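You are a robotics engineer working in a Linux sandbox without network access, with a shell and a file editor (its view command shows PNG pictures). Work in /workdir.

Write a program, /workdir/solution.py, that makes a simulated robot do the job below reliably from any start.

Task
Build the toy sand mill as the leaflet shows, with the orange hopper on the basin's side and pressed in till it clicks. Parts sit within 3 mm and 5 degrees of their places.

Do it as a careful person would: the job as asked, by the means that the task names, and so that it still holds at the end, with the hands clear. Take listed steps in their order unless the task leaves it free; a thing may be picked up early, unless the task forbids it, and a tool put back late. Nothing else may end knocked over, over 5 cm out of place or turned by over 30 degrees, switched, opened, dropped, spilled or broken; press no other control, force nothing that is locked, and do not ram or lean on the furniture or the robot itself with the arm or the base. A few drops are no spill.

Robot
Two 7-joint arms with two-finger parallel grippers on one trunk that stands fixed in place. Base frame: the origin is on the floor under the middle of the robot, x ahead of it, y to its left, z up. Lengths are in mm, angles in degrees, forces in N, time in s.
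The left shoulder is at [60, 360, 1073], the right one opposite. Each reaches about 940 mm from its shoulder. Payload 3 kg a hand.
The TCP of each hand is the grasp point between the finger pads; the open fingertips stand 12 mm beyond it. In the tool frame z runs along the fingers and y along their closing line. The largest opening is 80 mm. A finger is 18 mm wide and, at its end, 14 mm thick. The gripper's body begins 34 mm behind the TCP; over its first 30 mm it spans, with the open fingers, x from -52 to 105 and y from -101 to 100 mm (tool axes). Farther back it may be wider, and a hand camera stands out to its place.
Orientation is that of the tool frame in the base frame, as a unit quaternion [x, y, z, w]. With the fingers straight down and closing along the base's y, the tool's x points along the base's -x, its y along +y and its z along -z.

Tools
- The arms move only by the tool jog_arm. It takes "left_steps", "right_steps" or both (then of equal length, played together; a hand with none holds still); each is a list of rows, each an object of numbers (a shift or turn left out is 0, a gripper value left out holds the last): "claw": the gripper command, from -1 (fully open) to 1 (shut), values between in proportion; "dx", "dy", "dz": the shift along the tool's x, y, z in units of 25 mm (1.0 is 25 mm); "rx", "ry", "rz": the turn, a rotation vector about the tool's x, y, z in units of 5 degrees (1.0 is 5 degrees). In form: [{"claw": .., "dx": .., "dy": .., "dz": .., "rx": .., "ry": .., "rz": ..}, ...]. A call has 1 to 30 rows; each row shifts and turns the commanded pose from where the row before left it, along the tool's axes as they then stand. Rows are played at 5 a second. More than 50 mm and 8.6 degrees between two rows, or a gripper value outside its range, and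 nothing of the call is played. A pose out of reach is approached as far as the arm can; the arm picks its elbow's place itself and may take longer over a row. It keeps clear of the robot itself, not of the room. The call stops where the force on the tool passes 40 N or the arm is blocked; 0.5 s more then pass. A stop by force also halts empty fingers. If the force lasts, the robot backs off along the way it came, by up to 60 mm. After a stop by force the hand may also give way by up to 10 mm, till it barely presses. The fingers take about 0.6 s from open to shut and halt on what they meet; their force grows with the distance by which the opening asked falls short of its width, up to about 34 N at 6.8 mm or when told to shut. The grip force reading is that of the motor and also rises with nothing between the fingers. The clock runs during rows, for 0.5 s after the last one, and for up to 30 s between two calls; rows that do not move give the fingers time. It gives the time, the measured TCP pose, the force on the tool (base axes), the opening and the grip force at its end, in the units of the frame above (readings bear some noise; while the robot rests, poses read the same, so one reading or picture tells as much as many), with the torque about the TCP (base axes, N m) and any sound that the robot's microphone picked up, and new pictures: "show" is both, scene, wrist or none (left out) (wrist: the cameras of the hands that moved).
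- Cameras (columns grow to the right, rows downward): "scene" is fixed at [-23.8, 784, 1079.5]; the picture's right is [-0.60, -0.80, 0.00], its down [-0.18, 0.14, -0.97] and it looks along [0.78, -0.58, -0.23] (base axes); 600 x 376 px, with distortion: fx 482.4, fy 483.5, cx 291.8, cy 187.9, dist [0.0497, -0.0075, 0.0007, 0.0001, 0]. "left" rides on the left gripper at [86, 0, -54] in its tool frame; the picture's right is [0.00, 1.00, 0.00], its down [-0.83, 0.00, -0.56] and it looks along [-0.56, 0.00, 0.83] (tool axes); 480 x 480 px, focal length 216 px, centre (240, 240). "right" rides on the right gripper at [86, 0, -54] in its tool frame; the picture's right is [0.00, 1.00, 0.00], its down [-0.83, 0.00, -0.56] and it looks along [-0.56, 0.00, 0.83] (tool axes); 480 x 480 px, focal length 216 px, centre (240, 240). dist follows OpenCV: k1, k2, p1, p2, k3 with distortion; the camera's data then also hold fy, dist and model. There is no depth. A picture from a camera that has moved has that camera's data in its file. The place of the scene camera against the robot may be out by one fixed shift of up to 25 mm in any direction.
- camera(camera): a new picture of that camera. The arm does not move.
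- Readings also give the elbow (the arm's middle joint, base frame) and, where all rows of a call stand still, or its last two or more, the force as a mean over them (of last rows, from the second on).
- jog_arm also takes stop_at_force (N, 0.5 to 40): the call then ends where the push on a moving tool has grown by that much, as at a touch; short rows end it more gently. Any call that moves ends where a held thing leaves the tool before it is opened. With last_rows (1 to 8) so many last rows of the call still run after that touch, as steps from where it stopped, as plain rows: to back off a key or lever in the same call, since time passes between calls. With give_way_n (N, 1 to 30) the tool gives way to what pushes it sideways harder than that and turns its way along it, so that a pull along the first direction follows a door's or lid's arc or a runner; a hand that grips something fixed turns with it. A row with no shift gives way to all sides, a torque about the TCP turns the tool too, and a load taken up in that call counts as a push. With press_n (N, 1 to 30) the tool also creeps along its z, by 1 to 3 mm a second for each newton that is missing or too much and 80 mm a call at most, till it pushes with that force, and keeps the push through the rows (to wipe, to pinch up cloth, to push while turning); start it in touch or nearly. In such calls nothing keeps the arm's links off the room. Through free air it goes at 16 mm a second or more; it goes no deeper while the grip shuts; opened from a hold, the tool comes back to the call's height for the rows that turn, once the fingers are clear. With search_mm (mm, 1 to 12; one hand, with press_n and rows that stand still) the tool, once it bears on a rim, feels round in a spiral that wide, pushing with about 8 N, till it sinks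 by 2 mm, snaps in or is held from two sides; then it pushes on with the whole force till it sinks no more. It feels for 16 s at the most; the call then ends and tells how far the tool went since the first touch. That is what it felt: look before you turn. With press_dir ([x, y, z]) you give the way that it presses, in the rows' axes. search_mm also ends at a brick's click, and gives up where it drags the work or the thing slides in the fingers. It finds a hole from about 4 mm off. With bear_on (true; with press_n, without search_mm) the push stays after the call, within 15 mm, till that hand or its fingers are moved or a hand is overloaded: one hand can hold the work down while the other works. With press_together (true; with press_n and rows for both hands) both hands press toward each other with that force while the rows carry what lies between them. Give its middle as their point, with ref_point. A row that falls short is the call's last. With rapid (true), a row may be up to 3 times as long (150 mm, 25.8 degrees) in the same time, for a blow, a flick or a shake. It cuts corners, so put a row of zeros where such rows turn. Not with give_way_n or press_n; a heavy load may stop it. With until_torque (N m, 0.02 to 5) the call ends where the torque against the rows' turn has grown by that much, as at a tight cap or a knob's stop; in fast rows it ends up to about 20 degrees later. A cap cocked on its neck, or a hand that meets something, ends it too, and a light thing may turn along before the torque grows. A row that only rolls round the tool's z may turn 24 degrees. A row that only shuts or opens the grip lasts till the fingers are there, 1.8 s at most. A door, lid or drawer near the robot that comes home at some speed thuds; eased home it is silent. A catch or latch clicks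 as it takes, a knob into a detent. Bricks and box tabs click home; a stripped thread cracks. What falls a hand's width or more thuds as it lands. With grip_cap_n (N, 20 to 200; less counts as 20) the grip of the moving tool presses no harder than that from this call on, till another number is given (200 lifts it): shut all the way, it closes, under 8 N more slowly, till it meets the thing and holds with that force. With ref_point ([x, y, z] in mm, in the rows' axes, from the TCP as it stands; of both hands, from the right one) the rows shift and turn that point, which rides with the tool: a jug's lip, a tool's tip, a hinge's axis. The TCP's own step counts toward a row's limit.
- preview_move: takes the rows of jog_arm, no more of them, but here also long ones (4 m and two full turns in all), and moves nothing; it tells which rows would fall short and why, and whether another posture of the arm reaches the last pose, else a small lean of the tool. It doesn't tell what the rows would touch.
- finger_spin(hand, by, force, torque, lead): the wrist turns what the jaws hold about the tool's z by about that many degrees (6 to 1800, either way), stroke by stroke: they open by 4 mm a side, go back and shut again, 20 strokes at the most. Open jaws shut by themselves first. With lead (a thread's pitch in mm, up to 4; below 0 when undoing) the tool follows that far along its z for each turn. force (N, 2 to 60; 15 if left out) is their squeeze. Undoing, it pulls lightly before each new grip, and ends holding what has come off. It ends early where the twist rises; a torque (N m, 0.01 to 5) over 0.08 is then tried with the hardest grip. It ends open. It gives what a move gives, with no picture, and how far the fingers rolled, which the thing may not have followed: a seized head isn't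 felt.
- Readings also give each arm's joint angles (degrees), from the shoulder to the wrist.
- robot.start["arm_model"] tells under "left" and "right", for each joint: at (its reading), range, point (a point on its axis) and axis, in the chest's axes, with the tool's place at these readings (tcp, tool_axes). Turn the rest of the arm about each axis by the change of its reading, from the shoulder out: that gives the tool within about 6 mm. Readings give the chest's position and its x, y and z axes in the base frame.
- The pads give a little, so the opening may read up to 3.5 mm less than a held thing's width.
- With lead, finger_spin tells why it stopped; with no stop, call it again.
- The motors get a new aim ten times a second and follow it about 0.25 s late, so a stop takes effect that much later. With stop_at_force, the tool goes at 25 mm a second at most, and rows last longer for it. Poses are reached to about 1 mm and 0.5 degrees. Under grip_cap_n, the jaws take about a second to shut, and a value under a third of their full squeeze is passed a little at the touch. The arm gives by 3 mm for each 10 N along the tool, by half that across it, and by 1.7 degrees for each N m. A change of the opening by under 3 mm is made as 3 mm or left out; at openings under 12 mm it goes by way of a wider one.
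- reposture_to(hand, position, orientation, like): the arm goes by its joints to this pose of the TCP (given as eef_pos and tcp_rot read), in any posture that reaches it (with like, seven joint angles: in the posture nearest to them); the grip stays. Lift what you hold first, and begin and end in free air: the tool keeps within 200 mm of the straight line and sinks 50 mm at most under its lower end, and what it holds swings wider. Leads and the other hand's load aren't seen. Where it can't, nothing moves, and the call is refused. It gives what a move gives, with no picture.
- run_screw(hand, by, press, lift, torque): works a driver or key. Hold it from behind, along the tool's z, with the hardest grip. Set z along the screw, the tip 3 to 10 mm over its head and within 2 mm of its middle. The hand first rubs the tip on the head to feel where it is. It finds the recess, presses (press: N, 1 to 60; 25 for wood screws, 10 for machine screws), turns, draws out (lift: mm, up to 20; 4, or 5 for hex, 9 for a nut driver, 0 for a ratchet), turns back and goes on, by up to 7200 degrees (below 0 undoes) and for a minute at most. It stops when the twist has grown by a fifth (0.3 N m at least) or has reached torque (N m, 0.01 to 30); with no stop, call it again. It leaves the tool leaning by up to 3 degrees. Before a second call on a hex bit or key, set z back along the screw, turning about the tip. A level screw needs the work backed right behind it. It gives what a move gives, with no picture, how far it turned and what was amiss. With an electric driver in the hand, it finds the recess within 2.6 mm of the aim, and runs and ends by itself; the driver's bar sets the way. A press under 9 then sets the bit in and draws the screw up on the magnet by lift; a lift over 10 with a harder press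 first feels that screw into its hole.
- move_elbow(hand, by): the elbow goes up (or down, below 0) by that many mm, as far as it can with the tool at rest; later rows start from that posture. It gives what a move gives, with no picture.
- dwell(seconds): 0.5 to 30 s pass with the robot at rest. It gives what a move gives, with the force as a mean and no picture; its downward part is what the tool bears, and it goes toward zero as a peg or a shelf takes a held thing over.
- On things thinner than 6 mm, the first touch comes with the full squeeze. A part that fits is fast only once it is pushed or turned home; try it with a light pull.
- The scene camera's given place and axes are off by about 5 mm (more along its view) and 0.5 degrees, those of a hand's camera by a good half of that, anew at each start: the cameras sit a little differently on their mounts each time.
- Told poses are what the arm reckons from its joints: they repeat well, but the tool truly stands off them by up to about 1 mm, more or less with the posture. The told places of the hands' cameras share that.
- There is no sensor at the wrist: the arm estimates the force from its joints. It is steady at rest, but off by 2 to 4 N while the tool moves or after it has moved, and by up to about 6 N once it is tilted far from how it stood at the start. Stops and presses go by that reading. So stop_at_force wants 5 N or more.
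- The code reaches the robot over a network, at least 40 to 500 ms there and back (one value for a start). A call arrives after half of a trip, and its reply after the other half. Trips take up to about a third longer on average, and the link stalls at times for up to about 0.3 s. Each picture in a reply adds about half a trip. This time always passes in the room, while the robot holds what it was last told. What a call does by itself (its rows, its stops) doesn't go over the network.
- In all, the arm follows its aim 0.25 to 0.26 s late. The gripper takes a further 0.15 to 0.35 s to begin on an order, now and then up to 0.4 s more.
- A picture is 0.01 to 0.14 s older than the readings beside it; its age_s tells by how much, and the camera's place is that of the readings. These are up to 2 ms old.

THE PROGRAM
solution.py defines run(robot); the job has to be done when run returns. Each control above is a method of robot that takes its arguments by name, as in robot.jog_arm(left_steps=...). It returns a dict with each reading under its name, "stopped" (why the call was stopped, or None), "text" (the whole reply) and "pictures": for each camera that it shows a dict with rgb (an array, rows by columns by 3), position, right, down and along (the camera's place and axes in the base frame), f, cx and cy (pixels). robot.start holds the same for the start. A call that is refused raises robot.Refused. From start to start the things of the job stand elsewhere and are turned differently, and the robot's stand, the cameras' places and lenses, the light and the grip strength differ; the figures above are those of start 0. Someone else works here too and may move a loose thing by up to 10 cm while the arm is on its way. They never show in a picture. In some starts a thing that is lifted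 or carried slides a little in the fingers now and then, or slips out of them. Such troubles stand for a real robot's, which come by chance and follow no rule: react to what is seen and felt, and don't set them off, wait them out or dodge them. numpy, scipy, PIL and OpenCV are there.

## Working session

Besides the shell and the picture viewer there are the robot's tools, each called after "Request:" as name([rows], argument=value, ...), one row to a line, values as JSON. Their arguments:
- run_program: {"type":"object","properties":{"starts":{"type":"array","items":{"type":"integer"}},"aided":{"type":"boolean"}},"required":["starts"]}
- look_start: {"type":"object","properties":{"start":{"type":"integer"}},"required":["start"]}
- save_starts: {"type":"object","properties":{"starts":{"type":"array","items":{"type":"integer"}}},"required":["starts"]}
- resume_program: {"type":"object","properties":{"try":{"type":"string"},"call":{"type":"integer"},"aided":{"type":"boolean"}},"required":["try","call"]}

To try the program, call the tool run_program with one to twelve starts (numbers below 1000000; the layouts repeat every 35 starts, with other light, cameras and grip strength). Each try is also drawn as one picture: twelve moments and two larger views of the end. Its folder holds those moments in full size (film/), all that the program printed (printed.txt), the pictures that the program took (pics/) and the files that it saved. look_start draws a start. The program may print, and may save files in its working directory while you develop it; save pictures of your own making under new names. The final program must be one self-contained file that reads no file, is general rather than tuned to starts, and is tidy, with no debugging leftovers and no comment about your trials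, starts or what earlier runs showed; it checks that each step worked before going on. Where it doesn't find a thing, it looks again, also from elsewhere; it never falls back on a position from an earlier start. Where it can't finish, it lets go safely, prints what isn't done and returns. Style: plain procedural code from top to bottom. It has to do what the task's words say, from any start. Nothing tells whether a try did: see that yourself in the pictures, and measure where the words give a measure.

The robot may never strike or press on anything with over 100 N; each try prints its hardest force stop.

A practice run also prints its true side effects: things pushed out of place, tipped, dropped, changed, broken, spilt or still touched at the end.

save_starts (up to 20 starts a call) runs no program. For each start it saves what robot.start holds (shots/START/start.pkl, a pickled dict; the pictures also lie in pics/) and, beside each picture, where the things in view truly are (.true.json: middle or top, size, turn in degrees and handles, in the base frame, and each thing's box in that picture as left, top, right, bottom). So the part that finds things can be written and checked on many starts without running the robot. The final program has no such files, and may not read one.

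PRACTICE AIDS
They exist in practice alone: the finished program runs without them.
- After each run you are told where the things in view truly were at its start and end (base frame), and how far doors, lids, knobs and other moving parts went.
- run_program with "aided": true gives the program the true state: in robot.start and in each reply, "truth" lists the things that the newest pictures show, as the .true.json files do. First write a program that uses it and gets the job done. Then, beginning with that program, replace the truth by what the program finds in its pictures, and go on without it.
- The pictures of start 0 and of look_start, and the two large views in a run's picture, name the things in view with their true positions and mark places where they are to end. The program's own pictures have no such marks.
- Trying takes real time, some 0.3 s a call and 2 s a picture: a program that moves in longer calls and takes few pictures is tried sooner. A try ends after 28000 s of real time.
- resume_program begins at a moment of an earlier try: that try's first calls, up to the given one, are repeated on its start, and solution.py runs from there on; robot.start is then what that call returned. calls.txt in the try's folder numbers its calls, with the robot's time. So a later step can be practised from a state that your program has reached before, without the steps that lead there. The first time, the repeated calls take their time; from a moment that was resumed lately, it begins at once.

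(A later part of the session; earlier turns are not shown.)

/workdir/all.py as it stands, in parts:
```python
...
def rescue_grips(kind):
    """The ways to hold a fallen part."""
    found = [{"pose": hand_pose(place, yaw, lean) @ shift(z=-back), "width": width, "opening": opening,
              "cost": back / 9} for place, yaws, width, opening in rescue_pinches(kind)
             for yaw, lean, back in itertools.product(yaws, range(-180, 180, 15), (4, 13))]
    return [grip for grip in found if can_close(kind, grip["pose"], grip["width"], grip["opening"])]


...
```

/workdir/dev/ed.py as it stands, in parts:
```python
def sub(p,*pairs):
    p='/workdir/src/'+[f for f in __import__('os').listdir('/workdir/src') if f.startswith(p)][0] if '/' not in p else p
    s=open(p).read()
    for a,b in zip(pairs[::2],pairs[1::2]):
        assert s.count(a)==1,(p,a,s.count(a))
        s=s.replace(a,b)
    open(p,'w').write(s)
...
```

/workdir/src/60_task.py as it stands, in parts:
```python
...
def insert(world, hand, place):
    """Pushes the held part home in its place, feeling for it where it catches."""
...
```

```bash
cd /workdir && for f in runs/0{1,2}*/log.txt; do grep -A60 -E "^PLAN flag.*tilt (15.0|0.0|[0-9]\.[0-9]) False" $f | grep -E "PLAN flag.*False|held flag|set_dow 1 flag" | sed "s|^|$(echo $f | cut -d/ -f2) |" | cut -c1-230; done | grep -v 022_start135 | tail -70; sed -n 1,234p src/10_shapes.py
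```

```text
013_start12 PLAN flag mid [668.4, 412.6, 745.6] yaw 105.7 tilt 89.9 left width 20 lean 45 cost 3.2 to [535.0, -30.0, 740.6] yaw -119.4 tilt 15.0 False
013_start12 PLAN flag mid [668.3, 412.7, 745.6] yaw 105.7 tilt 90.2 left width 20 lean 45 cost 3.3 to [535.0, -30.0, 740.6] yaw -119.4 tilt 15.0 False
013_start12 PLAN flag mid [668.6, 412.6, 745.8] yaw 105.7 tilt 90.3 left width 20 lean 45 cost 3.2 to [535.0, -30.0, 740.6] yaw -119.4 tilt 15.0 False
013_start12 PLAN flag mid [668.3, 412.7, 745.8] yaw 105.7 tilt 90.4 left width 20 lean 45 cost 3.3 to [535.0, -30.0, 740.6] yaw -119.4 tilt 15.0 False
013_start12 PLAN flag mid [668.1, 412.6, 746.1] yaw 105.7 tilt 90.2 left width 20 lean 45 cost 3.3 to [535.0, -30.0, 740.6] yaw -119.4 tilt 15.0 False
013_start12 PLAN flag mid [668.2, 412.7, 745.7] yaw 105.6 tilt 90.1 left width 20 lean 45 cost 3.3 to [535.0, -30.0, 740.6] yaw -119.4 tilt 15.0 False
013_start12 PLAN flag mid [668.3, 412.6, 745.9] yaw 105.8 tilt 90.2 left width 20 lean 45 cost 3.2 to [535.0, -30.0, 740.6] yaw -119.4 tilt 15.0 False
014_start12 PLAN flag mid [635.7, 435.2, 746.0] yaw 141.1 tilt 89.7 left width 20 lean 45 cost 3.7 to [535.0, -60.0, 740.4] yaw -107.4 tilt 15.0 False
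014_start12      held flag mid [521.5, -68.1, 807.9] yaw -107.2 tilt 14.8 in hand [7.3, 0.0, 21.0] like 0.58 | true [520.0, -68.0, 807.0] yaw -108.0 tilt 14 z [761.0, 852.0]
014_start12      fit follow set_dow 1 flag mid [515.2, -68.9, 782.0] yaw -116.1 tilt 16.3 moved [-6.1, -0.7, 0.4] [2.2, -4.7, -8.0] like 0.03 | true [464.0, -82.0, 740.0] yaw 97.0 tilt 90 z [721.0, 759.0]
015_start15 PLAN flag mid [840.4, 99.3, 779.5] yaw 115.6 tilt 0.0 left width 5 lean 30 cost 4.9 to [685.0, 0.0, 736.7] yaw 90.0 tilt 0.0 False
015_start15      held flag mid [685.0, 8.1, 806.8] yaw 90.2 tilt 0.1 in hand [30.9, -0.1, 54.2] like 0.59 | true [684.0, 10.0, 807.0] yaw 90.0 tilt 0 z [764.0, 850.0]
015_start15      fit follow set_dow 1 flag mid [685.3, 8.3, 779.7] yaw 90.9 tilt 0.0 moved [0.3, 0.2, 0.1] [-0.0, 0.0, 0.6] like 0.71 | true [684.0, 10.0, 779.0] yaw 90.0 tilt 0 z [736.0, 822.0]
015_start15      held flag mid [831.4, -302.8, 1077.3] yaw 171.6 tilt 0.3 in hand [-15.6, -0.1, 59.8] like 0.8 | true [832.0, -302.0, 1077.0] yaw 171.0 tilt 0 z [1034.0, 1120.0]
015_start15      held flag mid [831.0, -303.2, 994.5] yaw 171.5 tilt 0.3 in hand [-15.6, -0.1, 59.8] like 0.76 | true [832.0, -302.0, 994.0] yaw 171.0 tilt 0 z [951.0, 1037.0]
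015_start15      held flag mid [831.2, -302.9, 978.6] yaw 171.5 tilt 0.2 in hand [-15.6, -0.1, 59.8] like 0.56 | true [832.0, -302.0, 978.0] yaw 171.0 tilt 0 z [935.0, 1021.0]
018_start100 PLAN flag mid [657.1, 334.6, 749.9] yaw -48.4 tilt 90.4 left width 20 lean 60 cost 3.8 to [700.0, 435.0, 744.3] yaw -162.6 tilt 15.0 False
018_start100      held flag mid [692.5, 421.7, 812.6] yaw -162.6 tilt 14.9 in hand [-9.0, 0.0, 18.1] like 0.56 | true [693.0, 421.0, 812.0] yaw -163.0 tilt 15 z [766.0, 857.0]
018_start100      fit follow set_dow 1 flag mid [690.7, 429.2, 786.7] yaw -159.1 tilt 9.4 moved [-1.9, 7.1, -0.1] [4.8, -3.2, 3.0] like 0.29 | true [690.0, 433.0, 786.0] yaw -164.0 tilt 0 z [743.0, 829.0]
018_start100      held flag mid [539.7, 230.9, 1081.8] yaw -76.7 tilt 0.2 in hand [0.1, 0.0, 61.9] like 0.8 | true [539.0, 232.0, 1083.0] yaw -77.0 tilt 0 z [1039.0, 1126.0]
018_start100      held flag mid [540.8, 230.4, 1001.9] yaw -76.2 tilt 0.3 in hand [0.1, 0.0, 61.9] like 0.8 | true [540.0, 231.0, 1003.0] yaw -76.0 tilt 0 z [960.0, 1046.0]
018_start101 PLAN flag mid [672.3, 334.2, 782.1] yaw -101.4 tilt 0.0 left width 5 lean 0 cost 7.6 to [520.0, 30.0, 739.3] yaw 45.0 tilt 0.0 False
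019_start105 PLAN flag mid [664.0, 385.2, 785.5] yaw 46.4 tilt 0.0 left width 5 lean 0 cost 3.5 to [700.0, 540.0, 742.6] yaw 0.0 tilt 0.0 False
019_start105      held flag mid [707.7, 540.3, 812.1] yaw 0.2 tilt 0.4 in hand [0.3, 0.2, 61.7] like 0.89 | true [707.0, 540.0, 812.0] yaw 1.0 tilt 1 z [769.0, 856.0]
019_start105      fit follow set_dow 1 flag mid [708.0, 540.2, 785.5] yaw 0.8 tilt 0.0 moved [-0.5, 0.2, 0.0] [-0.0, -0.0, 0.6] like 0.95 | true [708.0, 540.0, 786.0] yaw 1.0 tilt 0 z [743.0, 829.0]
019_start106 PLAN flag mid [853.2, 316.0, 789.0] yaw -149.0 tilt 0.0 left width 5 lean 15 cost 3.3 to [625.0, -60.0, 746.1] yaw 45.0 tilt 0.0 False
019_start106      held flag mid [631.0, -54.1, 815.8] yaw 44.8 tilt 0.2 in hand [-16.2, -0.4, 60.6] like 0.6 | true [631.0, -54.0, 816.0] yaw 45.0 tilt 0 z [773.0, 860.0]
019_start106      fit follow set_dow 1 flag mid [630.4, -54.2, 788.9] yaw 45.6 tilt 0.0 moved [-0.2, 0.4, -0.0] [-0.0, -0.0, 0.4] like 0.9 | true [630.0, -55.0, 789.0] yaw 45.0 tilt 0 z [746.0, 832.0]
019_start115 PLAN flag mid [841.7, 42.7, 779.3] yaw -1.0 tilt 0.0 left width 5 lean 15 cost 3.4 to [655.0, 180.0, 736.4] yaw 45.0 tilt 0.0 False
019_start115      held flag mid [659.9, 185.7, 806.4] yaw 44.9 tilt 0.0 in hand [15.9, -0.2, 60.5] like 0.86 | true [660.0, 186.0, 807.0] yaw 46.0 tilt 0 z [764.0, 850.0]
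019_start115      fit follow set_dow 1 flag mid [660.5, 185.3, 779.2] yaw 46.1 tilt 0.0 moved [-0.1, 0.2, -0.1] [0.0, -0.0, 1.2] like 0.84 | true [661.0, 185.0, 780.0] yaw 46.0 tilt 0 z [737.0, 823.0]
019_start116 PLAN flag mid [607.1, -99.3, 740.8] yaw -89.8 tilt 90.2 right width 20 lean 60 cost 3.7 to [595.0, -30.0, 736.2] yaw 17.4 tilt 15.0 False
019_start116      held flag mid [602.6, -16.5, 804.5] yaw 17.7 tilt 15.1 in hand [-10.0, 0.0, 18.3] like 0.36 | true [603.0, -15.0, 804.0] yaw 17.0 tilt 15 z [758.0, 849.0]
019_start116      fit follow set_dow 1 flag mid [602.6, -21.1, 777.7] yaw 28.6 tilt 13.1 moved [0.0, -4.3, 0.6] [0.9, -5.2, 10.4] like 0.24 | true [605.0, -27.0, 776.0] yaw 12.0 tilt 0 z [733.0, 819.0]
019_start116      held flag mid [534.0, 109.6, 1074.1] yaw 90.0 tilt 0.1 in hand [0.6, 0.3, 62.0] like 0.72 | true [534.0, 109.0, 1074.0] yaw 91.0 tilt 0 z [1031.0, 1117.0]
019_start116      held flag mid [534.5, 110.2, 993.0] yaw 90.0 tilt 0.1 in hand [0.6, 0.3, 62.0] like 0.74 | true [534.0, 110.0, 993.0] yaw 91.0 tilt 0 z [950.0, 1036.0]
020_start120 PLAN flag mid [839.3, 101.2, 782.6] yaw 116.2 tilt 0.0 left width 5 lean 30 cost 4.9 to [685.0, -15.0, 739.7] yaw 45.0 tilt 0.0 False
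020_start120      held flag mid [691.0, -9.4, 809.4] yaw 44.8 tilt 0.1 in hand [31.1, 0.0, 54.1] like 0.61 | true [691.0, -9.0, 810.0] yaw 45.0 tilt 0 z [767.0, 853.0]
020_start120      fit follow set_dow 1 flag mid [690.7, -9.6, 782.6] yaw 44.8 tilt 0.0 moved [-0.1, 0.1, 0.0] [-0.0, 0.0, -0.1] like 0.71 | true [691.0, -10.0, 783.0] yaw 45.0 tilt 0 z [740.0, 826.0]
020_start120      held flag mid [833.3, -302.4, 1080.0] yaw 172.6 tilt 0.1 in hand [-16.2, -0.2, 60.1] like 0.83 | true [833.0, -303.0, 1080.0] yaw 172.0 tilt 0 z [1037.0, 1123.0]
020_start120      held flag mid [832.9, -302.1, 998.8] yaw 172.1 tilt 0.1 in hand [-16.2, -0.2, 60.1] like 0.77 | true [833.0, -302.0, 999.0] yaw 172.0 tilt 0 z [956.0, 1042.0]
020_start120      held flag mid [832.2, -302.6, 982.6] yaw 171.6 tilt 0.1 in hand [-16.2, -0.2, 60.1] like 0.53 | true [832.0, -303.0, 983.0] yaw 171.0 tilt 0 z [939.0, 1026.0]
021_start128 PLAN flag mid [573.4, 545.4, 750.2] yaw 53.4 tilt 77.8 left width 20 lean 60 cost 3.9 to [655.0, 45.0, 741.0] yaw 45.0 tilt 15.0 False
021_start128      held flag mid [668.6, 58.2, 806.9] yaw 45.2 tilt 14.9 in hand [-9.6, 0.0, 18.7] like 0.23 | true [669.0, 58.0, 805.0] yaw 45.0 tilt 16 z [759.0, 851.0]
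021_start128      fit follow set_dow 1 flag mid [665.2, 55.8, 783.0] yaw 46.5 tilt 15.4 moved [-3.3, -1.9, 0.2] [0.8, 0.8, 1.4] like 0.21 | true [661.0, 50.0, 782.0] yaw 45.0 tilt 0 z [739.0, 825.0]
021_start128      held flag mid [708.1, 354.1, 1079.4] yaw -171.0 tilt 0.2 in hand [0.1, -0.0, 61.8] like 0.68 | true [709.0, 354.0, 1080.0] yaw -171.0 tilt 0 z [1037.0, 1123.0]
021_start128      held flag mid [708.0, 353.3, 997.1] yaw -171.2 tilt 0.0 in hand [0.1, -0.0, 61.8] like 0.6 | true [709.0, 353.0, 998.0] yaw -172.0 tilt 0 z [955.0, 1041.0]
022_start132 PLAN flag mid [686.8, 153.2, 744.6] yaw 57.9 tilt 90.0 left width 20 lean 60 cost 5.2 to [670.0, 0.0, 739.6] yaw -17.4 tilt 15.0 False
022_start132      held flag mid [677.2, -13.4, 807.6] yaw -17.4 tilt 14.8 in hand [-9.4, -0.1, 18.8] like 0.36 | true [678.0, -14.0, 807.0] yaw -16.0 tilt 15 z [762.0, 853.0]
022_start132      fit follow set_dow 1 flag mid [679.1, -7.1, 781.6] yaw -20.4 tilt 9.4 moved [1.6, 6.4, 0.5] [-5.0, -2.4, -2.7] like 0.35 | true [680.0, -2.0, 780.0] yaw -8.0 tilt 0 z [737.0, 823.0]
022_start132      held flag mid [826.5, -179.6, 1078.2] yaw 166.4 tilt 0.3 in hand [-16.2, -0.2, 59.9] like 0.61 | true [827.0, -180.0, 1078.0] yaw 166.0 tilt 0 z [1035.0, 1121.0]
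022_start133 PLAN flag mid [710.2, 337.3, 751.8] yaw -29.8 tilt 90.4 left width 20 lean 60 cost 5.0 to [595.0, 120.0, 746.9] yaw -27.6 tilt 15.0 False
022_start133      held flag mid [609.8, 124.5, 814.6] yaw -27.6 tilt 15.2 in hand [-9.6, -0.1, 18.7] like 0.45 | true [610.0, 125.0, 814.0] yaw -28.0 tilt 16 z [768.0, 859.0]
022_start133      fit follow set_dow 1 flag mid [606.1, 119.9, 788.3] yaw -17.6 tilt 12.8 moved [-3.9, -4.0, -0.3] [1.3, -7.3, 8.5] like 0.17 | true [604.0, 113.0, 788.0] yaw -38.0 tilt 0 z [745.0, 831.0]
022_start133      held flag mid [691.3, -60.4, 1085.2] yaw 16.9 tilt 0.3 in hand [0.1, 0.2, 62.1] like 0.84 | true [691.0, -60.0, 1085.0] yaw 18.0 tilt 0 z [1042.0, 1128.0]
022_start133      held flag mid [691.4, -59.2, 1004.2] yaw 17.2 tilt 0.2 in hand [0.1, 0.2, 62.1] like 0.88 | true [691.0, -59.0, 1004.0] yaw 18.0 tilt 0 z [961.0, 1047.0]
022_start134 PLAN flag mid [647.1, -66.7, 742.8] yaw -44.1 tilt 90.0 left width 20 lean 60 cost 4.9 to [625.0, -15.0, 738.1] yaw -27.6 tilt 15.0 False
022_start134      held flag mid [640.4, -10.9, 806.0] yaw -27.5 tilt 15.1 in hand [-9.3, -0.1, 19.0] like 0.42 | true [641.0, -10.0, 805.0] yaw -28.0 tilt 15 z [760.0, 851.0]
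022_start134      fit follow set_dow 1 flag mid [636.8, -14.3, 779.7] yaw -15.0 tilt 12.9 moved [-3.3, -2.9, -0.0] [0.8, -7.4, 11.0] like 0.18 | true [634.0, -21.0, 779.0] yaw -39.0 tilt 0 z [736.0, 822.0]
022_start134      held flag mid [551.0, 281.4, 1074.9] yaw -25.8 tilt 0.1 in hand [-0.2, -0.0, 62.1] like 0.79 | true [551.0, 282.0, 1075.0] yaw -25.0 tilt 0 z [1032.0, 1118.0]
022_start134      held flag mid [551.1, 281.2, 993.6] yaw -26.3 tilt 0.1 in hand [-0.2, -0.0, 62.1] like 0.75 | true [551.0, 282.0, 994.0] yaw -25.0 tilt 0 z [951.0, 1037.0]
022_start134      held flag mid [551.9, 281.1, 977.8] yaw -26.3 tilt 0.1 in hand [-0.2, -0.0, 62.1] like 0.76 | true [552.0, 281.0, 978.0] yaw -25.0 tilt 0 z [935.0, 1021.0]
022_start136 PLAN flag mid [672.6, 334.2, 788.8] yaw -101.1 tilt 0.0 left width 5 lean 0 cost 4.3 to [610.0, -105.0, 745.9] yaw 0.0 tilt 0.0 False
022_start136 PLAN flag mid [513.6, -159.1, 752.1] yaw 135.1 tilt 90.2 left width 20 lean 45 cost 4.9 to [550.0, -135.0, 748.4] yaw -162.6 tilt 15.0 False
022_start136 PLAN flag mid [513.6, -159.0, 752.1] yaw 135.2 tilt 90.1 left width 20 lean 45 cost 4.9 to [550.0, -135.0, 748.4] yaw -162.6 tilt 15.0 False
022_start136      held flag mid [543.2, -147.4, 817.8] yaw -163.1 tilt 19.2 in hand [10.5, 0.1, 16.5] like 0.88 | true [543.0, -147.0, 817.0] yaw -160.0 tilt 15 z [772.0, 863.0]
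022_start136      fit follow set_dow 1 flag mid [542.4, -148.6, 790.0] yaw -162.7 tilt 15.0 moved [0.0, 0.0, 0.0] [0.0, 0.0, 0.0] like 0.0 | true [579.0, -200.0, 753.0] yaw -4.0 tilt 90 z [737.0, 769.0]
022_start136 PLAN flag mid [580.1, -201.1, 751.8] yaw -4.6 tilt 90.1 right width 20 lean 60 cost 5.0 to [610.0, -105.0, 748.4] yaw -152.4 tilt 15.0 False
022_start136      held flag mid [594.7, -99.8, 816.3] yaw -152.5 tilt 15.1 in hand [-9.7, 0.1, 18.4] like 0.53 | true [595.0, -100.0, 815.0] yaw -153.0 tilt 15 z [769.0, 860.0]
022_start136      fit follow set_dow 1 flag mid [600.5, -109.4, 790.6] yaw -128.7 tilt 6.9 moved [5.5, -9.1, 0.3] [-8.2, -0.6, 24.3] like 0.39 | true [600.0, -110.0, 789.0] yaw -147.0 tilt 0 z [746.0, 832.0]
# ---------------------------------------------------------------- shapes

# A colour's lowest and highest hue and its least saturation.
HUES = {"red": (-8, 8, 0.5), "orange": (6, 29, 0.55), "yellow": (33, 58, 0.43), "lime": (59, 82, 0.4),
        "green": (105, 155, 0.36), "blue": (200, 235, 0.4), "purple": (250, 292, 0.33),
        "pink": (-45, -9, 0.3)}
COLOURS = [*HUES, "black", "white", "bright"]
BLACK, WHITE, BRIGHT = range(len(HUES), len(COLOURS))

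NAMES = {"base": "yellow base", "blue": "blue frame", "green": "green frame", "wheel": "paddle wheel",
         "bridge": "white bridge", "hopper": "orange hopper", "strainer": "purple strainer", "flag": "flag",
         "ball": "tennis ball", "leaflet": "leaflet"}

PEG_X, PEG_Y = 16, 29
FRAME_HEIGHT = {"blue": 60, "green": 84}
PLATE_TOP = 14
BLUE_TOP = PLATE_TOP + FRAME_HEIGHT["blue"]
GREEN_TOP = BLUE_TOP + FRAME_HEIGHT["green"]
BRIDGE_TOP = GREEN_TOP + 52
HOPPER_X, FLAG_X = 22, -34

# The leaflet's steps: a part, what bears it, and its place in the base's frame, which lies amid
# the base's pegs with x toward the basin.
STEPS = [("blue", "base", shift(0, PEG_Y, PLATE_TOP)),
         ("blue", "base", shift(0, -PEG_Y, PLATE_TOP)),
         ("wheel", "blue", shift(0, 0, BLUE_TOP - 8)),
         ("green", "blue", shift(0, PEG_Y, BLUE_TOP)),
         ("green", "blue", shift(0, -PEG_Y, BLUE_TOP)),
         ("wheel", "green", shift(0, 0, GREEN_TOP - 8)),
         ("bridge", "green", shift(0, 0, GREEN_TOP)),
         ("hopper", "bridge", shift(HOPPER_X, 0, BRIDGE_TOP - 13)),
         ("strainer", "hopper", shift(HOPPER_X, 0, BRIDGE_TOP + 31)),
         ("flag", "bridge", shift(FLAG_X, 0, BRIDGE_TOP - 11))]

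# How a part can lie when it has fallen over: its tilt, and the side toward which it fell.
FALLS = {"blue": [(90, 0), (90, 90)], "green": [(90, 0), (90, 90)], "wheel": [(59, 90)],
         "bridge": [(62, 0), (55, 180), (90, 90), (90, -90), (180, 0)], "hopper": [(65, 0), (180, 0)],
         "strainer": [(138, 0)], "flag": [(90, side) for side in range(0, 360, 36)]}

# The leaflet's sheet and its coloured drawings: colour, to the left of the middle, up the sheet, radius.
SHEET = turn("y", 28.5)
DRAWINGS = [("yellow", 170, 222, 9), ("yellow", 130, 217, 9), ("blue", 57, 234, 9), ("red", -50, 230, 9),
            ("green", -144, 240, 7), ("red", 151, 141, 10), ("orange", -50, 149, 8),
            ("purple", -150, 142, 8), ("purple", -120, 51, 16), ("yellow", -160, 35, 14),
            ("yellow", -160, 67, 14)]


def box(x0, x1, y0, y1, z0, z1):
    return np.array(list(itertools.product((x0, x1), (y0, y1), (z0, z1))), float)


def ring(radius, z, x=0.0, y=0.0, count=24):
    angles = (np.arange(count) + 0.5) * 2 * np.pi / count
    return np.c_[x + radius * np.cos(angles), y + radius * np.sin(angles), np.full(count, float(z))]


def lathe(profile, x=0.0, y=0.0, count=24):
    return np.vstack([ring(radius, z, x, y, count) for radius, z in profile])


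def peg(x, y, z):
    return lathe([(3.9, z), (3.9, z + 10.3), (3.2, z + 11)], x, y, 12)


def basin_outline(inset, z):
    arcs = ring(11.3 - inset, z, count=20)
    return arcs + np.sign(arcs) * [27.4, 38.5, 0] + [76.1, 0, 0]


def slab(outline, half):
    return np.array([(x, y, z) for x, z in outline for y in (-half, half)], float)


def pieces(kind):
    """A thing as coloured convex pieces, each given by its corners, and the rims of its hollows."""
    if kind == "base":
        basin = np.vstack([basin_outline(0, 18.3), basin_outline(2, 0.5)])
        pegs = [peg(x, y, 13.5) for x in (-PEG_X, PEG_X) for y in (-PEG_Y, PEG_Y)]
        solids = [box(-51.5, 39.2, -49.6, 49.6, 0.5, 13.5), basin, *pegs]
        return [("yellow", solid) for solid in solids], [basin_outline(2.5, 18.3)]
    if kind in FRAME_HEIGHT:
        top = FRAME_HEIGHT[kind] - 0.3
        slot = top - 11.6
        post = slab([(4.4, slot), (25.7, slot), (25.7, top), (5.5, top), (4.4, top - 1.2)], 7.7)
        solids = [box(-25.7, 25.7, -7.7, 7.7, 0.5, slot), post, post * [-1, 1, 1],
                  peg(-PEG_X, 0, top), peg(PEG_X, 0, top)]
        return [(kind, solid) for solid in solids], []
    if kind == "wheel":
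        solids = [carry(turn("y", a), box(-37.6, 37.6, -17.4, 17.4, -1.2, 1.2)) for a in (0, 60, 120)]
        for side in (turn("x", 90), turn("x", -90)):
            solids.append(carry(side, lathe([(27, 14.8), (27, 17.9)])))
            solids.append(carry(side, lathe([(5.8, 17.9), (5.8, 20.2)], count=12)))
        axle = carry(turn("x", 90), lathe([(3.7, -35.3), (3.7, 35.3)], count=12))
        return [("red", solid) for solid in solids] + [("white", axle)], []
    if kind == "bridge":
        leg = box(-26, 26, 21, 37, 0.5, 51.7)
        solids = [box(-52, 46, -21, 21, 38.1, 51.7), leg, leg * [1, -1, 1]]
        return [("white", solid) for solid in solids], [ring(12.5, 51.7, HOPPER_X), ring(10.4, 51.7, FLAG_X)]
    if kind == "hopper":
        solids = [lathe([(11.5, 0.5), (11.5, 12.2)]), lathe([(15.1, 12.2), (28.6, 37.7), (28.9, 54)], count=36)]
        return [("orange", solid) for solid in solids], [ring(25.8, 54, count=36)]
    if kind == "strainer":
        solids = [lathe([(24.7, 0.5), (24.7, 10.5)]), lathe([(28.8, 10.5), (28.8, 12.7)], count=36),
                  lathe([(7.1, 12.7), (7.1, 32), (5.5, 33.6)], count=16)]
        return [("purple", solid) for solid in solids], [ring(21.9, 12.7, count=36)]
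    if kind == "flag":
        return [("black", lathe([(9.7, 0.5), (9.7, 24.8)], count=20)),
                ("black", lathe([(2.3, 24.8), (2.3, 85.2)], count=12)),
                ("pink", slab([(0, 61.3), (0, 84.5), (25.7, 72.9)], 1))], []
    if kind == "ball":
        arc = np.radians(np.arange(-75, 76, 25))
        return [("lime", lathe(zip(33 * np.cos(arc), 37 + 33 * np.sin(arc))))], []
    spots = [(colour, carry(SHEET @ shift(0, y, z) @ turn("y", -90), lathe([(r, 0), (r, 1)], count=8)))
             for colour, y, z, r in DRAWINGS]
    return [("white", carry(SHEET, box(0, 3, -210, 210, 0, 302))), *spots], []


def depth_in(planes, points):
    """How far points lie inside the nearest of some convex pieces; below zero outside them all."""
    return np.max([-(points @ p[:, :3].T + p[:, 3]).max(axis=1) for p in planes]
                  + [np.full(len(points), -np.inf)], axis=0)


def thinned(points, cell):
    return np.unique(np.round(points / cell), axis=0, return_index=True)[1]


def edge_rows(a, b, face_a, face_b, sharp, colour):
    count = max(1, round(norm(b - a) / 2.5))
    return [[*(a + (k + 0.5) / count * (b - a)), *unit(b - a), *face_a, *face_b, sharp, colour]
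            for k in range(count)]


@functools.cache
def shape(kind):
    """A thing's bounding planes, points along its edges and points on its skin."""
    solids, rims = pieces(kind)
    hulls = [ConvexHull(corners) for _, corners in solids]
    planes = [hull.equations[thinned(hull.equations, 0.001)] for hull in hulls]
    random = np.random.default_rng(0)
    edges, skin = [], []
    for k, hull in enumerate(hulls):
        colour, normals, others = COLOURS.index(solids[k][0]), hull.equations[:, :3], planes[:k] + planes[k + 1:]
        lines, dots = [], []
        for i, triangle in enumerate(hull.points[hull.simplices]):
            for opposite, j in enumerate(hull.neighbors[i]):
                if j > i and normals[i] @ normals[j] < 0.9999:
                    a, b = np.delete(triangle, opposite, axis=0)
                    lines += edge_rows(a, b, normals[i], normals[j], normals[i] @ normals[j] < 0.5, colour)
            area = norm(np.cross(*(triangle[1:] - triangle[0]))) / 2
            count = 1 + int(area / (40 if area > 1e4 else 3))
            dots += [[*p, *normals[i], colour] for p in random.dirichlet(np.ones(3), count) @ triangle]
        lines, dots = np.array(lines), np.array(dots)
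        edges += list(lines[depth_in(others, lines[:, :3]) < -0.3])
        skin += list(dots[depth_in(others, dots[:, :3]) < -0.3])
    for rim in rims:
        for a, b in zip(rim, np.roll(rim, 1, axis=0)):
            edges += edge_rows(a, b, UP, UP, True, COLOURS.index(solids[0][0]))
    edges, skin = np.array(edges), random.permutation(np.array(skin))
    skin = skin[thinned(skin[:, :3], 3.5)]
    if kind == "hopper":
        skin = skin[(skin[:, 5] < 0.9) | (norm(skin[:, :2]) > 26)]
    corners = np.vstack([hull.points for hull in hulls])
    cloud = np.vstack([corners, edges[:, :3], skin[:, :3]])
    middle = (corners.min(axis=0) + corners.max(axis=0)) / 2
    return {"pieces": planes, "planes": np.vstack(planes), "first": np.cumsum([0, *map(len, planes[:-1])]),
            "edge": edges[:, :3], "along": edges[:, 3:6], "face_a": edges[:, 6:9], "face_b": edges[:, 9:12],
            "sharp": edges[:, 12] > 0, "edge_colour": edges[:, 13].astype(int),
            "skin": skin[:, :3], "normal": skin[:, 3:6], "skin_colour": skin[:, 6].astype(int),
            "cloud": cloud[thinned(cloud, 12 if kind == "leaflet" else 6)], "corners": corners,
            "middle": middle, "half": np.ptp(corners, axis=0) / 2, "radius": norm(corners - middle).max()}


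def middle_of(thing):
    return carry(thing["pose"], shape(thing["kind"])["middle"])


def lowest(kind, pose):
    return carry(pose, shape(kind)["corners"])[:, 2].min() - 0.5


def grounded(kind, pose, height=0.0):
    return raised(pose, height - lowest(kind, pose))


def tilted_onto(down):
    """The smallest turn that brings a direction straight down."""
    axis = np.cross(down, -UP) + [1e-6, 0, 0]
    return twist([0, 0, 0, *(axis / norm(axis) * np.radians(angle_between(down, -UP)))])


def toppled(kind, tilt, side):
    return grounded(kind, turn("y", tilt) @ turn("z", side))


def rests(kind):
    """The ways in which a thing can lie on a table at height zero; upright comes first."""
    return [toppled(kind, *fall) for fall in [(0, 0), *FALLS[kind]]] if kind in FALLS else [np.eye(4)]


@functools.cache
def symmetries(kind):
    """The turns that leave a part looking the same."""
    if kind in ("hopper", "strainer"):
        return [turn("z", a) for a in range(0, 360, 15)]
    if kind == "wheel":
        return [turn("z", a) @ turn("y", b) for a in (0, 180) for b in range(0, 360, 60)]
    return [np.eye(4), turn("z", 180)] if kind in FRAME_HEIGHT else [np.eye(4)]


def nearest_twin(kind, pose, like):
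    """Of the poses that look the same as the given one, the one that is turned most like another."""
    if kind in ("hopper", "strainer"):
        turned = inverse(pose) @ like
        return pose @ turn("z", bearing([turned[0, 0] + turned[1, 1], turned[1, 0] - turned[0, 1]]))
    return min((pose @ twin for twin in symmetries(kind)), key=lambda twin: gap(twin, like)[1])


def upward_axis(thing):
    """Where a thing's top points; a wheel's top is between its highest paddles."""
    return max(((thing["pose"] @ twin)[:3, 2] for twin in symmetries(thing["kind"])), key=lambda axis: axis[2])


@functools.cache
def tumbles(kind):
    """A spread of the ways in which a part may lean on other things or lie on them."""
    downs = []
    for down in unit(np.random.default_rng(0).normal(size=(400, 3))):
        twins = np.array(symmetries(kind))[:, :3, :3] @ down
        if all((twins @ other).max() < 0.93 for other in downs):
            downs.append(down)
    return [grounded(kind, tilted_onto(down), height) for down in downs for height in (2, 16)]
```

```bash
cd /workdir && cat dev/ed.py && python3 - <<'E'
import sys; sys.path.insert(0,'dev')
from ed import *
sub('50','''    """The ways to hold a fallen part."""
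''','''    """The ways to hold a fallen part; the flag's pole needs room beside the palm to swing upright."""
''','''             for yaw, lean, back in itertools.product(yaws, range(-180, 180, 15), (4, 13))]
''','''             for yaw, lean, back in itertools.product(yaws, range(-180, 180, 15), (4, 13))
             if kind != "flag" or abs(lean) > 45]
''')
E
cat src/00_head.py src/20_vision.py
```

```text
def sub(p,*pairs):
    p='/workdir/src/'+[f for f in __import__('os').listdir('/workdir/src') if f.startswith(p)][0] if '/' not in p else p
    s=open(p).read()
    for a,b in zip(pairs[::2],pairs[1::2]):
        assert s.count(a)==1,(p,a,s.count(a))
        s=s.replace(a,b)
    open(p,'w').write(s)
def func(name,new):
    import glob
    p=[f for f in glob.glob('/workdir/src/*.py') if f'def {name}(' in open(f).read()][0]
    s=open(p).read(); a=s.index(f'def {name}('); b=s.find('\n\n\n',a); b=len(s.rstrip()) if b<0 else b
    open(p,'w').write(s[:a]+new.strip('\n')+s[b:] if new else s[:a]+s[b+3:])
"""Builds the toy sand mill in the order of its leaflet.

The parts are found by fitting shape models to the hand cameras' pictures. Each one is gripped,
measured in the fingers, lined up over its place, pushed home and checked before the next one.
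Lengths are in mm; a pose is a 4 x 4 matrix in the robot's base frame unless said otherwise.
"""
import functools
import itertools

import cv2
import numpy as np
from scipy.spatial import ConvexHull, KDTree
from scipy.spatial.transform import Rotation

HANDS = ("left", "right")
SIDE = {"left": 1, "right": -1}
OTHER = {"left": "right", "right": "left"}
UP = np.array([0.0, 0.0, 1.0])


class Setback(Exception):
    """A step did not work and has to be begun again."""


def require(condition, trouble):
    if not condition:
        raise Setback(trouble)


# ---------------------------------------------------------------- poses

def shift(x=0.0, y=0.0, z=0.0):
    pose = np.eye(4)
    pose[:3, 3] = x, y, z
    return pose


def turn(axis, degrees):
    i, j = {"x": (1, 2), "y": (2, 0), "z": (0, 1)}[axis]
    c, s = np.cos(np.radians(degrees)), np.sin(np.radians(degrees))
    pose = np.eye(4)
    pose[i, i], pose[i, j], pose[j, i], pose[j, j] = c, -s, s, c
    return pose


def twist(vector):
    """The pose of a shift followed by a rotation vector in radians."""
    pose = shift(*vector[:3])
    pose[:3, :3] = cv2.Rodrigues(np.array(vector[3:], float))[0]
    return pose


def inverse(pose):
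    result = np.eye(4)
    result[:3, :3] = pose[:3, :3].T
    result[:3, 3] = -pose[:3, :3].T @ pose[:3, 3]
    return result


def carry(pose, points):
    return np.asarray(points, float) @ pose[:3, :3].T + pose[:3, 3]


def rotvec(pose):
    return Rotation.from_matrix(pose[:3, :3]).as_rotvec()


def norm(vectors):
    return np.linalg.norm(vectors, axis=-1)


def unit(vectors):
    return vectors / (norm(vectors)[..., None] + 1e-9)


def bearing(vector):
    return float(np.degrees(np.arctan2(vector[1], vector[0])))


def angle_between(a, b):
    return float(np.degrees(np.arccos(np.clip(a @ b, -1, 1))))


def gap(a, b):
    """The distance and the angle in degrees between two poses."""
    cosine = (np.sum(a[:3, :3] * b[:3, :3]) - 1) / 2
    return float(norm(a[:3, 3] - b[:3, 3])), float(np.degrees(np.arccos(np.clip(cosine, -1, 1))))


def blend(a, b, share):
    pose = a @ twist([0, 0, 0, *(share * rotvec(inverse(a) @ b))])
    pose[:3, 3] = a[:3, 3] + share * (b[:3, 3] - a[:3, 3])
    return pose


def raised(pose, by):
    return shift(z=by) @ pose


def hand_pose(position, yaw, lean=0.0):
    """Fingers down and the camera looking along yaw; lean swings the fingertips that way."""
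    return shift(*position) @ turn("z", yaw) @ turn("y", 180 - lean)


# ---------------------------------------------------------------- pictures

# Points on the black pad's outline, y counted from the pad's face, each with its outward direction.
PAD_MARKS = np.array([(9, y, 8.95, 0, 0, 1) for y in (2.5, 4.5, 6.5)]
                     + [(9, 9.2, z, 0, 1, 0) for z in (-2, 1, 4, 6)]
                     + [(x, 8.47, -5.6, 0, 1, 0) for x in (6, 2, -2, -6)]
                     + [(-9, y, -5.45, 0, 0, -1) for y in (2.5, 4.5, 6.5)])
FINGER_OUTLINE = [box(-10, 10, -2, 15, -7, 11),
                  np.vstack([box(-10, 10, 7, 17, -6, -5), box(-12, 12, 16, 34, -32, -30)]),
                  box(-14, 14, 8, 50, -40, -24)]


def nominal_mount(hand):
    """The camera's pose in the tool frame, as the robot reckons it."""
    return shift(86, -SIDE[hand], -54) @ turn("y", -34.2) @ turn("z", 90)


def ramp(values, middle, half):
    return np.clip(0.5 + (values - middle) / (2 * half), 0, 1)


def colour_maps(rgb):
    """For each of the colours, how surely each pixel has it, from 0 to 255."""
    hue, saturation, value = cv2.split(cv2.cvtColor(rgb, cv2.COLOR_RGB2HSV))
    chroma = saturation * value
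    maps = []
    for low, high, least in HUES.values():
        off = np.abs((hue - (low + high) / 2 + 180) % 360 - 180)
        maps.append((1 - ramp(off, (high - low) / 2, 2)) * ramp(chroma / (value + 6), least, 0.1))
    plain = 1 - np.max(maps, axis=0)
    level = float(np.percentile(value[:300], 65))
    dark = 1 - ramp(value, 0.38 * level, 0.1 * level)
    ground = np.where((plain > 0.5) & (dark < 0.5), value, level).clip(0, 255).astype(np.uint8)
    ground = cv2.resize(cv2.medianBlur(ground[::6, ::6].copy(), 27), value.shape[::-1])
    bright = ramp(value / (ground + 1.0), 1.12, 0.07) * (1 - ramp(saturation, 0.17, 0.05))
    maps += [dark * (1 - ramp(chroma, 20, 6)), plain * (1 - dark), bright]
    return (np.array(maps) * 255).astype(np.uint8)


def project(view, points):
    seen = carry(inverse(view["camera"]), points)
    return seen[..., :2] / np.maximum(seen[..., 2:], 1) * view["f"] + view["centre"]


def sample(image, pixels):
    if not len(pixels):
        return np.zeros(pixels.shape[:-1] + image.shape[2:])
    grid = pixels.astype(np.float32).reshape(len(pixels), -1, 2).clip(-9, 9999)
    values = cv2.remap(image, grid, None, cv2.INTER_LINEAR, borderMode=cv2.BORDER_REPLICATE)
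    return values.reshape(pixels.shape[:-1] + image.shape[2:])


def mount_view(view, mount):
    """Places a view's camera and masks what its own hand covers."""
    view["camera"] = view["tool"] @ mount
    free = np.zeros(view["rgb"].shape[:2], np.uint8)
    free[3:int(project(view, carry(view["tool"], [0, 0, -24]))[1]), 3:-3] = 255
    for side, corners in itertools.product((1, -1), FINGER_OUTLINE):
        pixels = project(view, carry(view["tool"], (corners + [0, view["width"] / 2, 0]) * [1, side, 1]))
        cv2.fillConvexPoly(free, cv2.convexHull(pixels.round().astype(np.int32)), 0)
    view["free"] = free


def make_view(world, hand, picture):
    told = shift(*picture["position"])
    told[:3, :3] = Rotation.from_matrix(np.c_[picture["right"], picture["down"], picture["along"]]).as_matrix()
    rgb = cv2.GaussianBlur((picture["rgb"] / world["cast"][hand]).astype(np.float32), (0, 0), 0.7)
    view = {"hand": hand, "tool": told @ inverse(nominal_mount(hand)), "width": world["reading"][hand + "_width"],
            "rgb": rgb, "maps": colour_maps(rgb), "f": picture["f"],
            "centre": np.array([picture["cx"], picture["cy"]]) - 0.5}
    mount_view(view, world["mount"][hand])
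    return view


def look(world, hand):
    view = make_view(world, hand, world["robot"].camera(camera=hand)["pictures"][hand])
    if world["held"]:
        world["held"]["pose"] = view["tool"] @ world["held"]["in_hand"]
    return view


def colour_cast(picture):
    """A camera's colour cast, from the white gripper body at the picture's foot."""
    body = np.median(picture["rgb"][-50:].reshape(-1, 3), axis=0) * [1.02, 1, 0.97]
    return body / body.mean()


# ---------------------------------------------------------------- fitting shapes to pictures

def first_hit(thing, eye, points):
    """Where the rays from the eye through the points enter a thing: 1 at the point, infinite for a miss."""
    form, back = shape(thing["kind"]), inverse(thing["pose"])
    eye = carry(back, eye)
    rays = carry(back, points) - eye
    hit = np.full(len(rays), np.inf)
    to_middle = form["middle"] - eye
    near = to_middle @ to_middle - (unit(rays) @ to_middle) ** 2 < form["radius"] ** 2
    if near.any():
        normals = form["planes"][:, :3]
        rate = rays[near] @ normals.T + 1e-9
        cross = -(normals @ eye + form["planes"][:, 3] + 0.2) / rate
        enter = np.maximum.reduceat(np.where(rate < 0, cross, 0), form["first"], axis=1)
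        leave = np.minimum.reduceat(np.where(rate > 0, cross, np.inf), form["first"], axis=1)
        hit[near] = np.where(enter < leave, enter, np.inf).min(axis=1)
    return hit


def in_sight(world, view, thing, points):
    """Which of a thing's points are in the picture and hidden by nothing."""
    seen = sample(view["free"], project(view, points)) > 250
    for other in [thing, *others_than(world, thing)]:
        if seen.any():
            seen[seen] = first_hit(other, view["camera"][:3, 3], points[seen]) > 0.995
    return seen


def others_than(world, *things):
    return [other for other in world["things"]
            if not other["lost"] and all(other is not thing for thing in things)]


def visible_edges(world, view, thing):
    """A thing's edge points in sight: place, pixel, outward normal, colour, and whether on its outline."""
    form, pose, eye = shape(thing["kind"]), thing["pose"], view["camera"][:3, 3]
    to_eye = unit(carry(inverse(pose), eye) - form["edge"])
    a, b = np.sum(to_eye * form["face_a"], axis=1), np.sum(to_eye * form["face_b"], axis=1)
    pennant = form["edge_colour"] == COLOURS.index("pink")
    grazed = (a > 0.12 * pennant) != (b > 0.12 * pennant)
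    chosen = np.flatnonzero(grazed | (form["sharp"] & (a > 0.12) & (b > 0.12)))
    chosen = chosen[in_sight(world, view, thing, carry(pose, form["edge"][chosen]))]
    edge = form["edge"][chosen]
    pixels = project(view, carry(pose, edge))
    normals = unit(project(view, carry(pose, edge + 0.2 * form["along"][chosen])) - pixels)[:, ::-1] * [1, -1]
    outward = project(view, carry(pose, edge + 0.2 * (form["face_a"] + form["face_b"])[chosen])) - pixels
    normals *= np.where(np.sum(outward * normals, axis=1) < 0, -1, 1)[:, None]
    misses = [np.isinf(first_hit(thing, eye, carry(view["camera"], np.c_[
        (pixels + aside * normals - view["centre"]) / view["f"], np.ones(len(pixels))]))) for aside in (2, 3, -3)]
    outer = grazed[chosen] & (misses[0] | pennant[chosen])
    keep = outer | ~(misses[1] | misses[2])
    return carry(pose, edge[keep]), pixels[keep], normals[keep], form["edge_colour"][chosen[keep]], outer[keep]


def cross_sections(pixels, normals, reach):
    return pixels[:, None] + np.arange(-reach - 2, reach + 2.1, 0.5)[:, None] * normals[:, None]


def strongest_steps(view, sections, normals, gate, reach):
    """The offset in pixels of the best step in colour along each section, and a weight for it."""
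    aside = 0.7 * (normals[:, ::-1] * [1, -1])[:, None]
    profile = (sample(view["rgb"], sections - aside) + sample(view["rgb"], sections + aside)) / 2
    slope = norm(profile[:, 5:-3] - profile[:, 3:-5])
    peak = np.zeros(slope.shape, bool)
    peak[:, 1:-1] = (slope[:, 1:-1] >= slope[:, :-2]) & (slope[:, 1:-1] > slope[:, 2:])
    offsets = np.arange(-reach, reach + 0.1, 0.5)
    best = np.argmax(np.sqrt(slope) * gate * peak * np.exp(-0.5 * (offsets / reach) ** 2), axis=1)
    rows, best = np.arange(len(best)), best.clip(1, len(offsets) - 2)
    before, at, after = slope[rows, best - 1], slope[rows, best], slope[rows, best + 1]
    fine = np.clip(0.25 * (after - before) / np.maximum(2 * at - before - after, 1e-6), -0.5, 0.5)
    return offsets[best] + fine, ramp(at * gate[rows, best] * peak[rows, best], 8, 5)


def match_edges(world, view, thing, reach):
    """Pairs a thing's edge points with the picture's edges up to reach pixels away."""
    points, pixels, normals, colours, outer = visible_edges(world, view, thing)
    sections = cross_sections(pixels, normals, reach)
    share = np.zeros(sections.shape[:2])
    for colour in np.unique(colours):
        share[colours == colour] = sample(view["maps"][colour], sections[colours == colour]) / 255
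    inside, outside = share[:, :-8], share[:, 8:]
    gate = np.where((outer & (colours != WHITE))[:, None], inside * (1.05 - outside), np.maximum(inside, outside))
    gate = gate * (sample(view["free"], sections[:, 4:-4]) > 250)
    offsets, weights = strongest_steps(view, sections, normals, gate, reach)
    return {"points": points, "normals": normals, "offsets": offsets, "weights": weights, "outer": outer}


def match_pads(view, reach):
    marks = np.vstack([(PAD_MARKS + [0, view["width"] / 2, 0, 0, 0, 0]) * [1, side, 1, 1, side, 1]
                       for side in (1, -1)])
    points = carry(view["tool"], marks[:, :3])
    pixels = project(view, points)
    normals = unit(project(view, carry(view["tool"], marks[:, :3] + 0.2 * marks[:, 3:])) - pixels)
    along = np.where(marks[:, 4:5] == 0, [0, 1, 0], np.where(marks[:, :1] == 9, [0, 0, 1], [1, 0, 0]))
    tangents = unit(project(view, carry(view["tool"], marks[:, :3] + 0.2 * along)) - pixels)
    normals = unit(normals - tangents * np.sum(normals * tangents, axis=1)[:, None])
    sections = cross_sections(pixels, normals, reach)
    light = sample(view["rgb"], sections).mean(axis=2) + 10
    gate = ramp(light[:, 8:] / light[:, :-8], 1.6, 0.4) * (1 - ramp(light[:, :-8], 100, 25))
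    offsets, weights = strongest_steps(view, sections, normals, gate, reach)
    return {"points": points, "normals": normals, "offsets": offsets, "weights": weights}


def sensitivity(view, match, frame):
    """How many pixels each matched point moves along its normal for a twist of it in the given frame."""
    seen = carry(inverse(view["camera"]), match["points"])
    depthwise = -np.sum(match["normals"] * seen[:, :2], axis=1) / seen[:, 2]
    slope = np.c_[match["normals"], depthwise] * view["f"] / seen[:, 2:] @ view["camera"][:3, :3].T @ frame[:3, :3]
    return np.c_[slope, np.cross(carry(inverse(frame), match["points"]), slope)]


def improved(twists, slack, terms, reach):
    """One robust least-squares step for twists that are each expected to stay within their slack.

    A term is a match with the rows of the twists that it depends on and its sensitivity to them.
    """
    normal = np.diag(1 / slack.ravel() ** 2)
    pull = -normal @ twists.ravel()
    for match, rows, slopes in terms:
        columns = (6 * np.array(rows)[:, None] + np.arange(6)).ravel()
        weighted = slopes.T * match["weights"] / (1 + (3 * match["offsets"] / reach) ** 2)
        normal[np.ix_(columns, columns)] += weighted @ slopes
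        pull[columns] += weighted @ match["offsets"]
    return twists + np.linalg.solve(normal, pull).reshape(twists.shape)


def slack_of(x, y, z, about_x, about_y, about_z):
    return np.array([x, y, z, *np.radians([about_x, about_y, about_z])])


ON_TABLE = slack_of(10, 10, 0.3, 0.05, 0.05, 15)
LYING = slack_of(10, 10, 1.5, 4, 4, 15)
ANYHOW = slack_of(10, 10, 10, 15, 15, 15)


def fit(world, things, views, slack, reaches=(6, 4, 3, 2, 2), frame=None):
    """Moves things, as one body, onto their edges in the views."""
    frame = shift(*middle_of(things[0])) if frame is None else frame
    before = [inverse(frame) @ thing["pose"] for thing in things]
    motion = np.zeros(6)
    for reach in reaches:
        matches = [(view, match_edges(world, view, thing, reach)) for view in views for thing in things]
        terms = [(match, [0], sensitivity(view, match, frame @ shift(*motion[:3]))) for view, match in matches]
        motion = improved(motion, slack, terms, reach)
        for thing, pose in zip(things, before):
            thing["pose"] = frame @ twist(motion) @ pose


def calibrate(world, views, reaches):
    """Fits the cameras' mounts to the finger pads and to the parts found so far, and the table's height."""
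    things = [thing for thing in others_than(world) if thing["kind"] not in ("leaflet", "ball")]
    slack = np.array([slack_of(3, 3, 3, 0.25, 0.25, 0.25)] * 2 + [slack_of(0.01, 0.01, 15, 1e-4, 1e-4, 1e-4)]
                     + [slack_of(0.35, 0.35, 0.35, 0.06, 0.06, 0.06)] * len(views)
                     + [slack_of(10, 10, 0.1, 0.05, 0.05, 10)] * len(things))
    twists = np.zeros(slack.shape)
    table, frames = world["table"], [shift(*thing["pose"][:3, 3]) for thing in things]
    before = [inverse(frame) @ grounded(thing["kind"], thing["pose"], table)
              for frame, thing in zip(frames, things)]
    for k, hand in enumerate(HANDS):
        error = inverse(nominal_mount(hand)) @ world["mount"][hand]
        twists[k] = *error[:3, 3], *rotvec(error)
    for reach in reaches:
        terms = []
        for v, view in enumerate(views, 3):
            k = HANDS.index(view["hand"])
            mount_view(view, world["mount"][view["hand"]])
            match = match_pads(view, reach)
            terms.append((match, [k], -sensitivity(view, match, view["camera"])))
            view["camera"] = view["tool"] @ twist(twists[v]) @ world["mount"][view["hand"]]
            for t, (thing, frame) in enumerate(zip(things, frames), 3 + len(views)):
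                if gap(frame, view["camera"])[0] < 520:
                    match = match_edges(world, view, thing, reach)
                    own = sensitivity(view, match, frame)
                    slopes = np.c_[-sensitivity(view, match, view["camera"]), own,
                                   -sensitivity(view, match, view["tool"]), own]
                    terms.append((match, [k, 2, v, t], slopes))
        twists = improved(twists, slack, terms, reach)
        world["mount"] = {hand: nominal_mount(hand) @ twist(twists[k]) for k, hand in enumerate(HANDS)}
        for motion, thing, frame, pose in zip(twists[3 + len(views):], things, frames, before):
            thing["pose"] = raised(frame @ twist(motion) @ pose, twists[2, 2])
            world["table"] = table + twists[2, 2]
    for view in views:
        mount_view(view, world["mount"][view["hand"]])


def colour_share(world, view, thing):
    """The pixels of a thing's skin that show its colour, those in sight, and those that face the camera."""
    form, pose = shape(thing["kind"]), thing["pose"]
    to_eye = carry(inverse(pose), view["camera"][:3, 3]) - form["skin"]
    area = np.sum(unit(to_eye) * form["normal"], axis=1).clip(0) * (3 * view["f"] / norm(to_eye)) ** 2
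    chosen = np.flatnonzero(area)
    chosen = chosen[in_sight(world, view, thing, carry(pose, form["skin"][chosen]))]
    columns, rows = project(view, carry(pose, form["skin"][chosen])).round().astype(int).T
    return np.array([area[chosen] @ view["maps"][form["skin_colour"][chosen], rows, columns] / 255,
                     area[chosen].sum(), area.sum()])


def likeness(world, things, views):
    """How well the views bear things out, from 0 to 1, by their colours and by their edges in all directions."""
    coloured, pixels, _ = sum(colour_share(world, view, thing) for view in views for thing in things)
    found, expected = np.zeros((2, 2)), np.eye(2)
    for view, thing in itertools.product(views, things):
        match = match_edges(world, view, thing, 3)
        counts = match["normals"].T * np.where(match["outer"], 1, 0.7 if thing["kind"] == "bridge" else 0.2)
        found += counts * match["weights"] * (1 - ramp(np.abs(match["offsets"]), 1.3, 0.6)) @ match["normals"]
        expected += counts @ match["normals"]
    return np.trace(np.linalg.solve(expected, found)) / 2 * min(1.0, coloured / (0.7 * pixels + 1))


def edge_support(world, thing, view):
    """How many of a thing's edge points lie on edges of the picture."""
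    match = match_edges(world, view, thing, 3)
    return match["weights"] @ (np.abs(match["offsets"]) < 1.3)


def best_fit(world, thing, views, guesses, slack, frame):
    """Fits a thing from one guess after another till one convinces, and keeps the best. Returns its likeness."""
    best = -1, None
    for guess in guesses:
        thing["pose"] = guess
        fit(world, [thing], views, slack, (12, 9, 7, 5, 4, 3, 3, 2), frame)
        best = max(best, (likeness(world, [thing], views), thing["pose"]), key=lambda trial: trial[0])
        if best[0] > 0.8:
            break
    thing["pose"] = best[1]
    return best[0]
```

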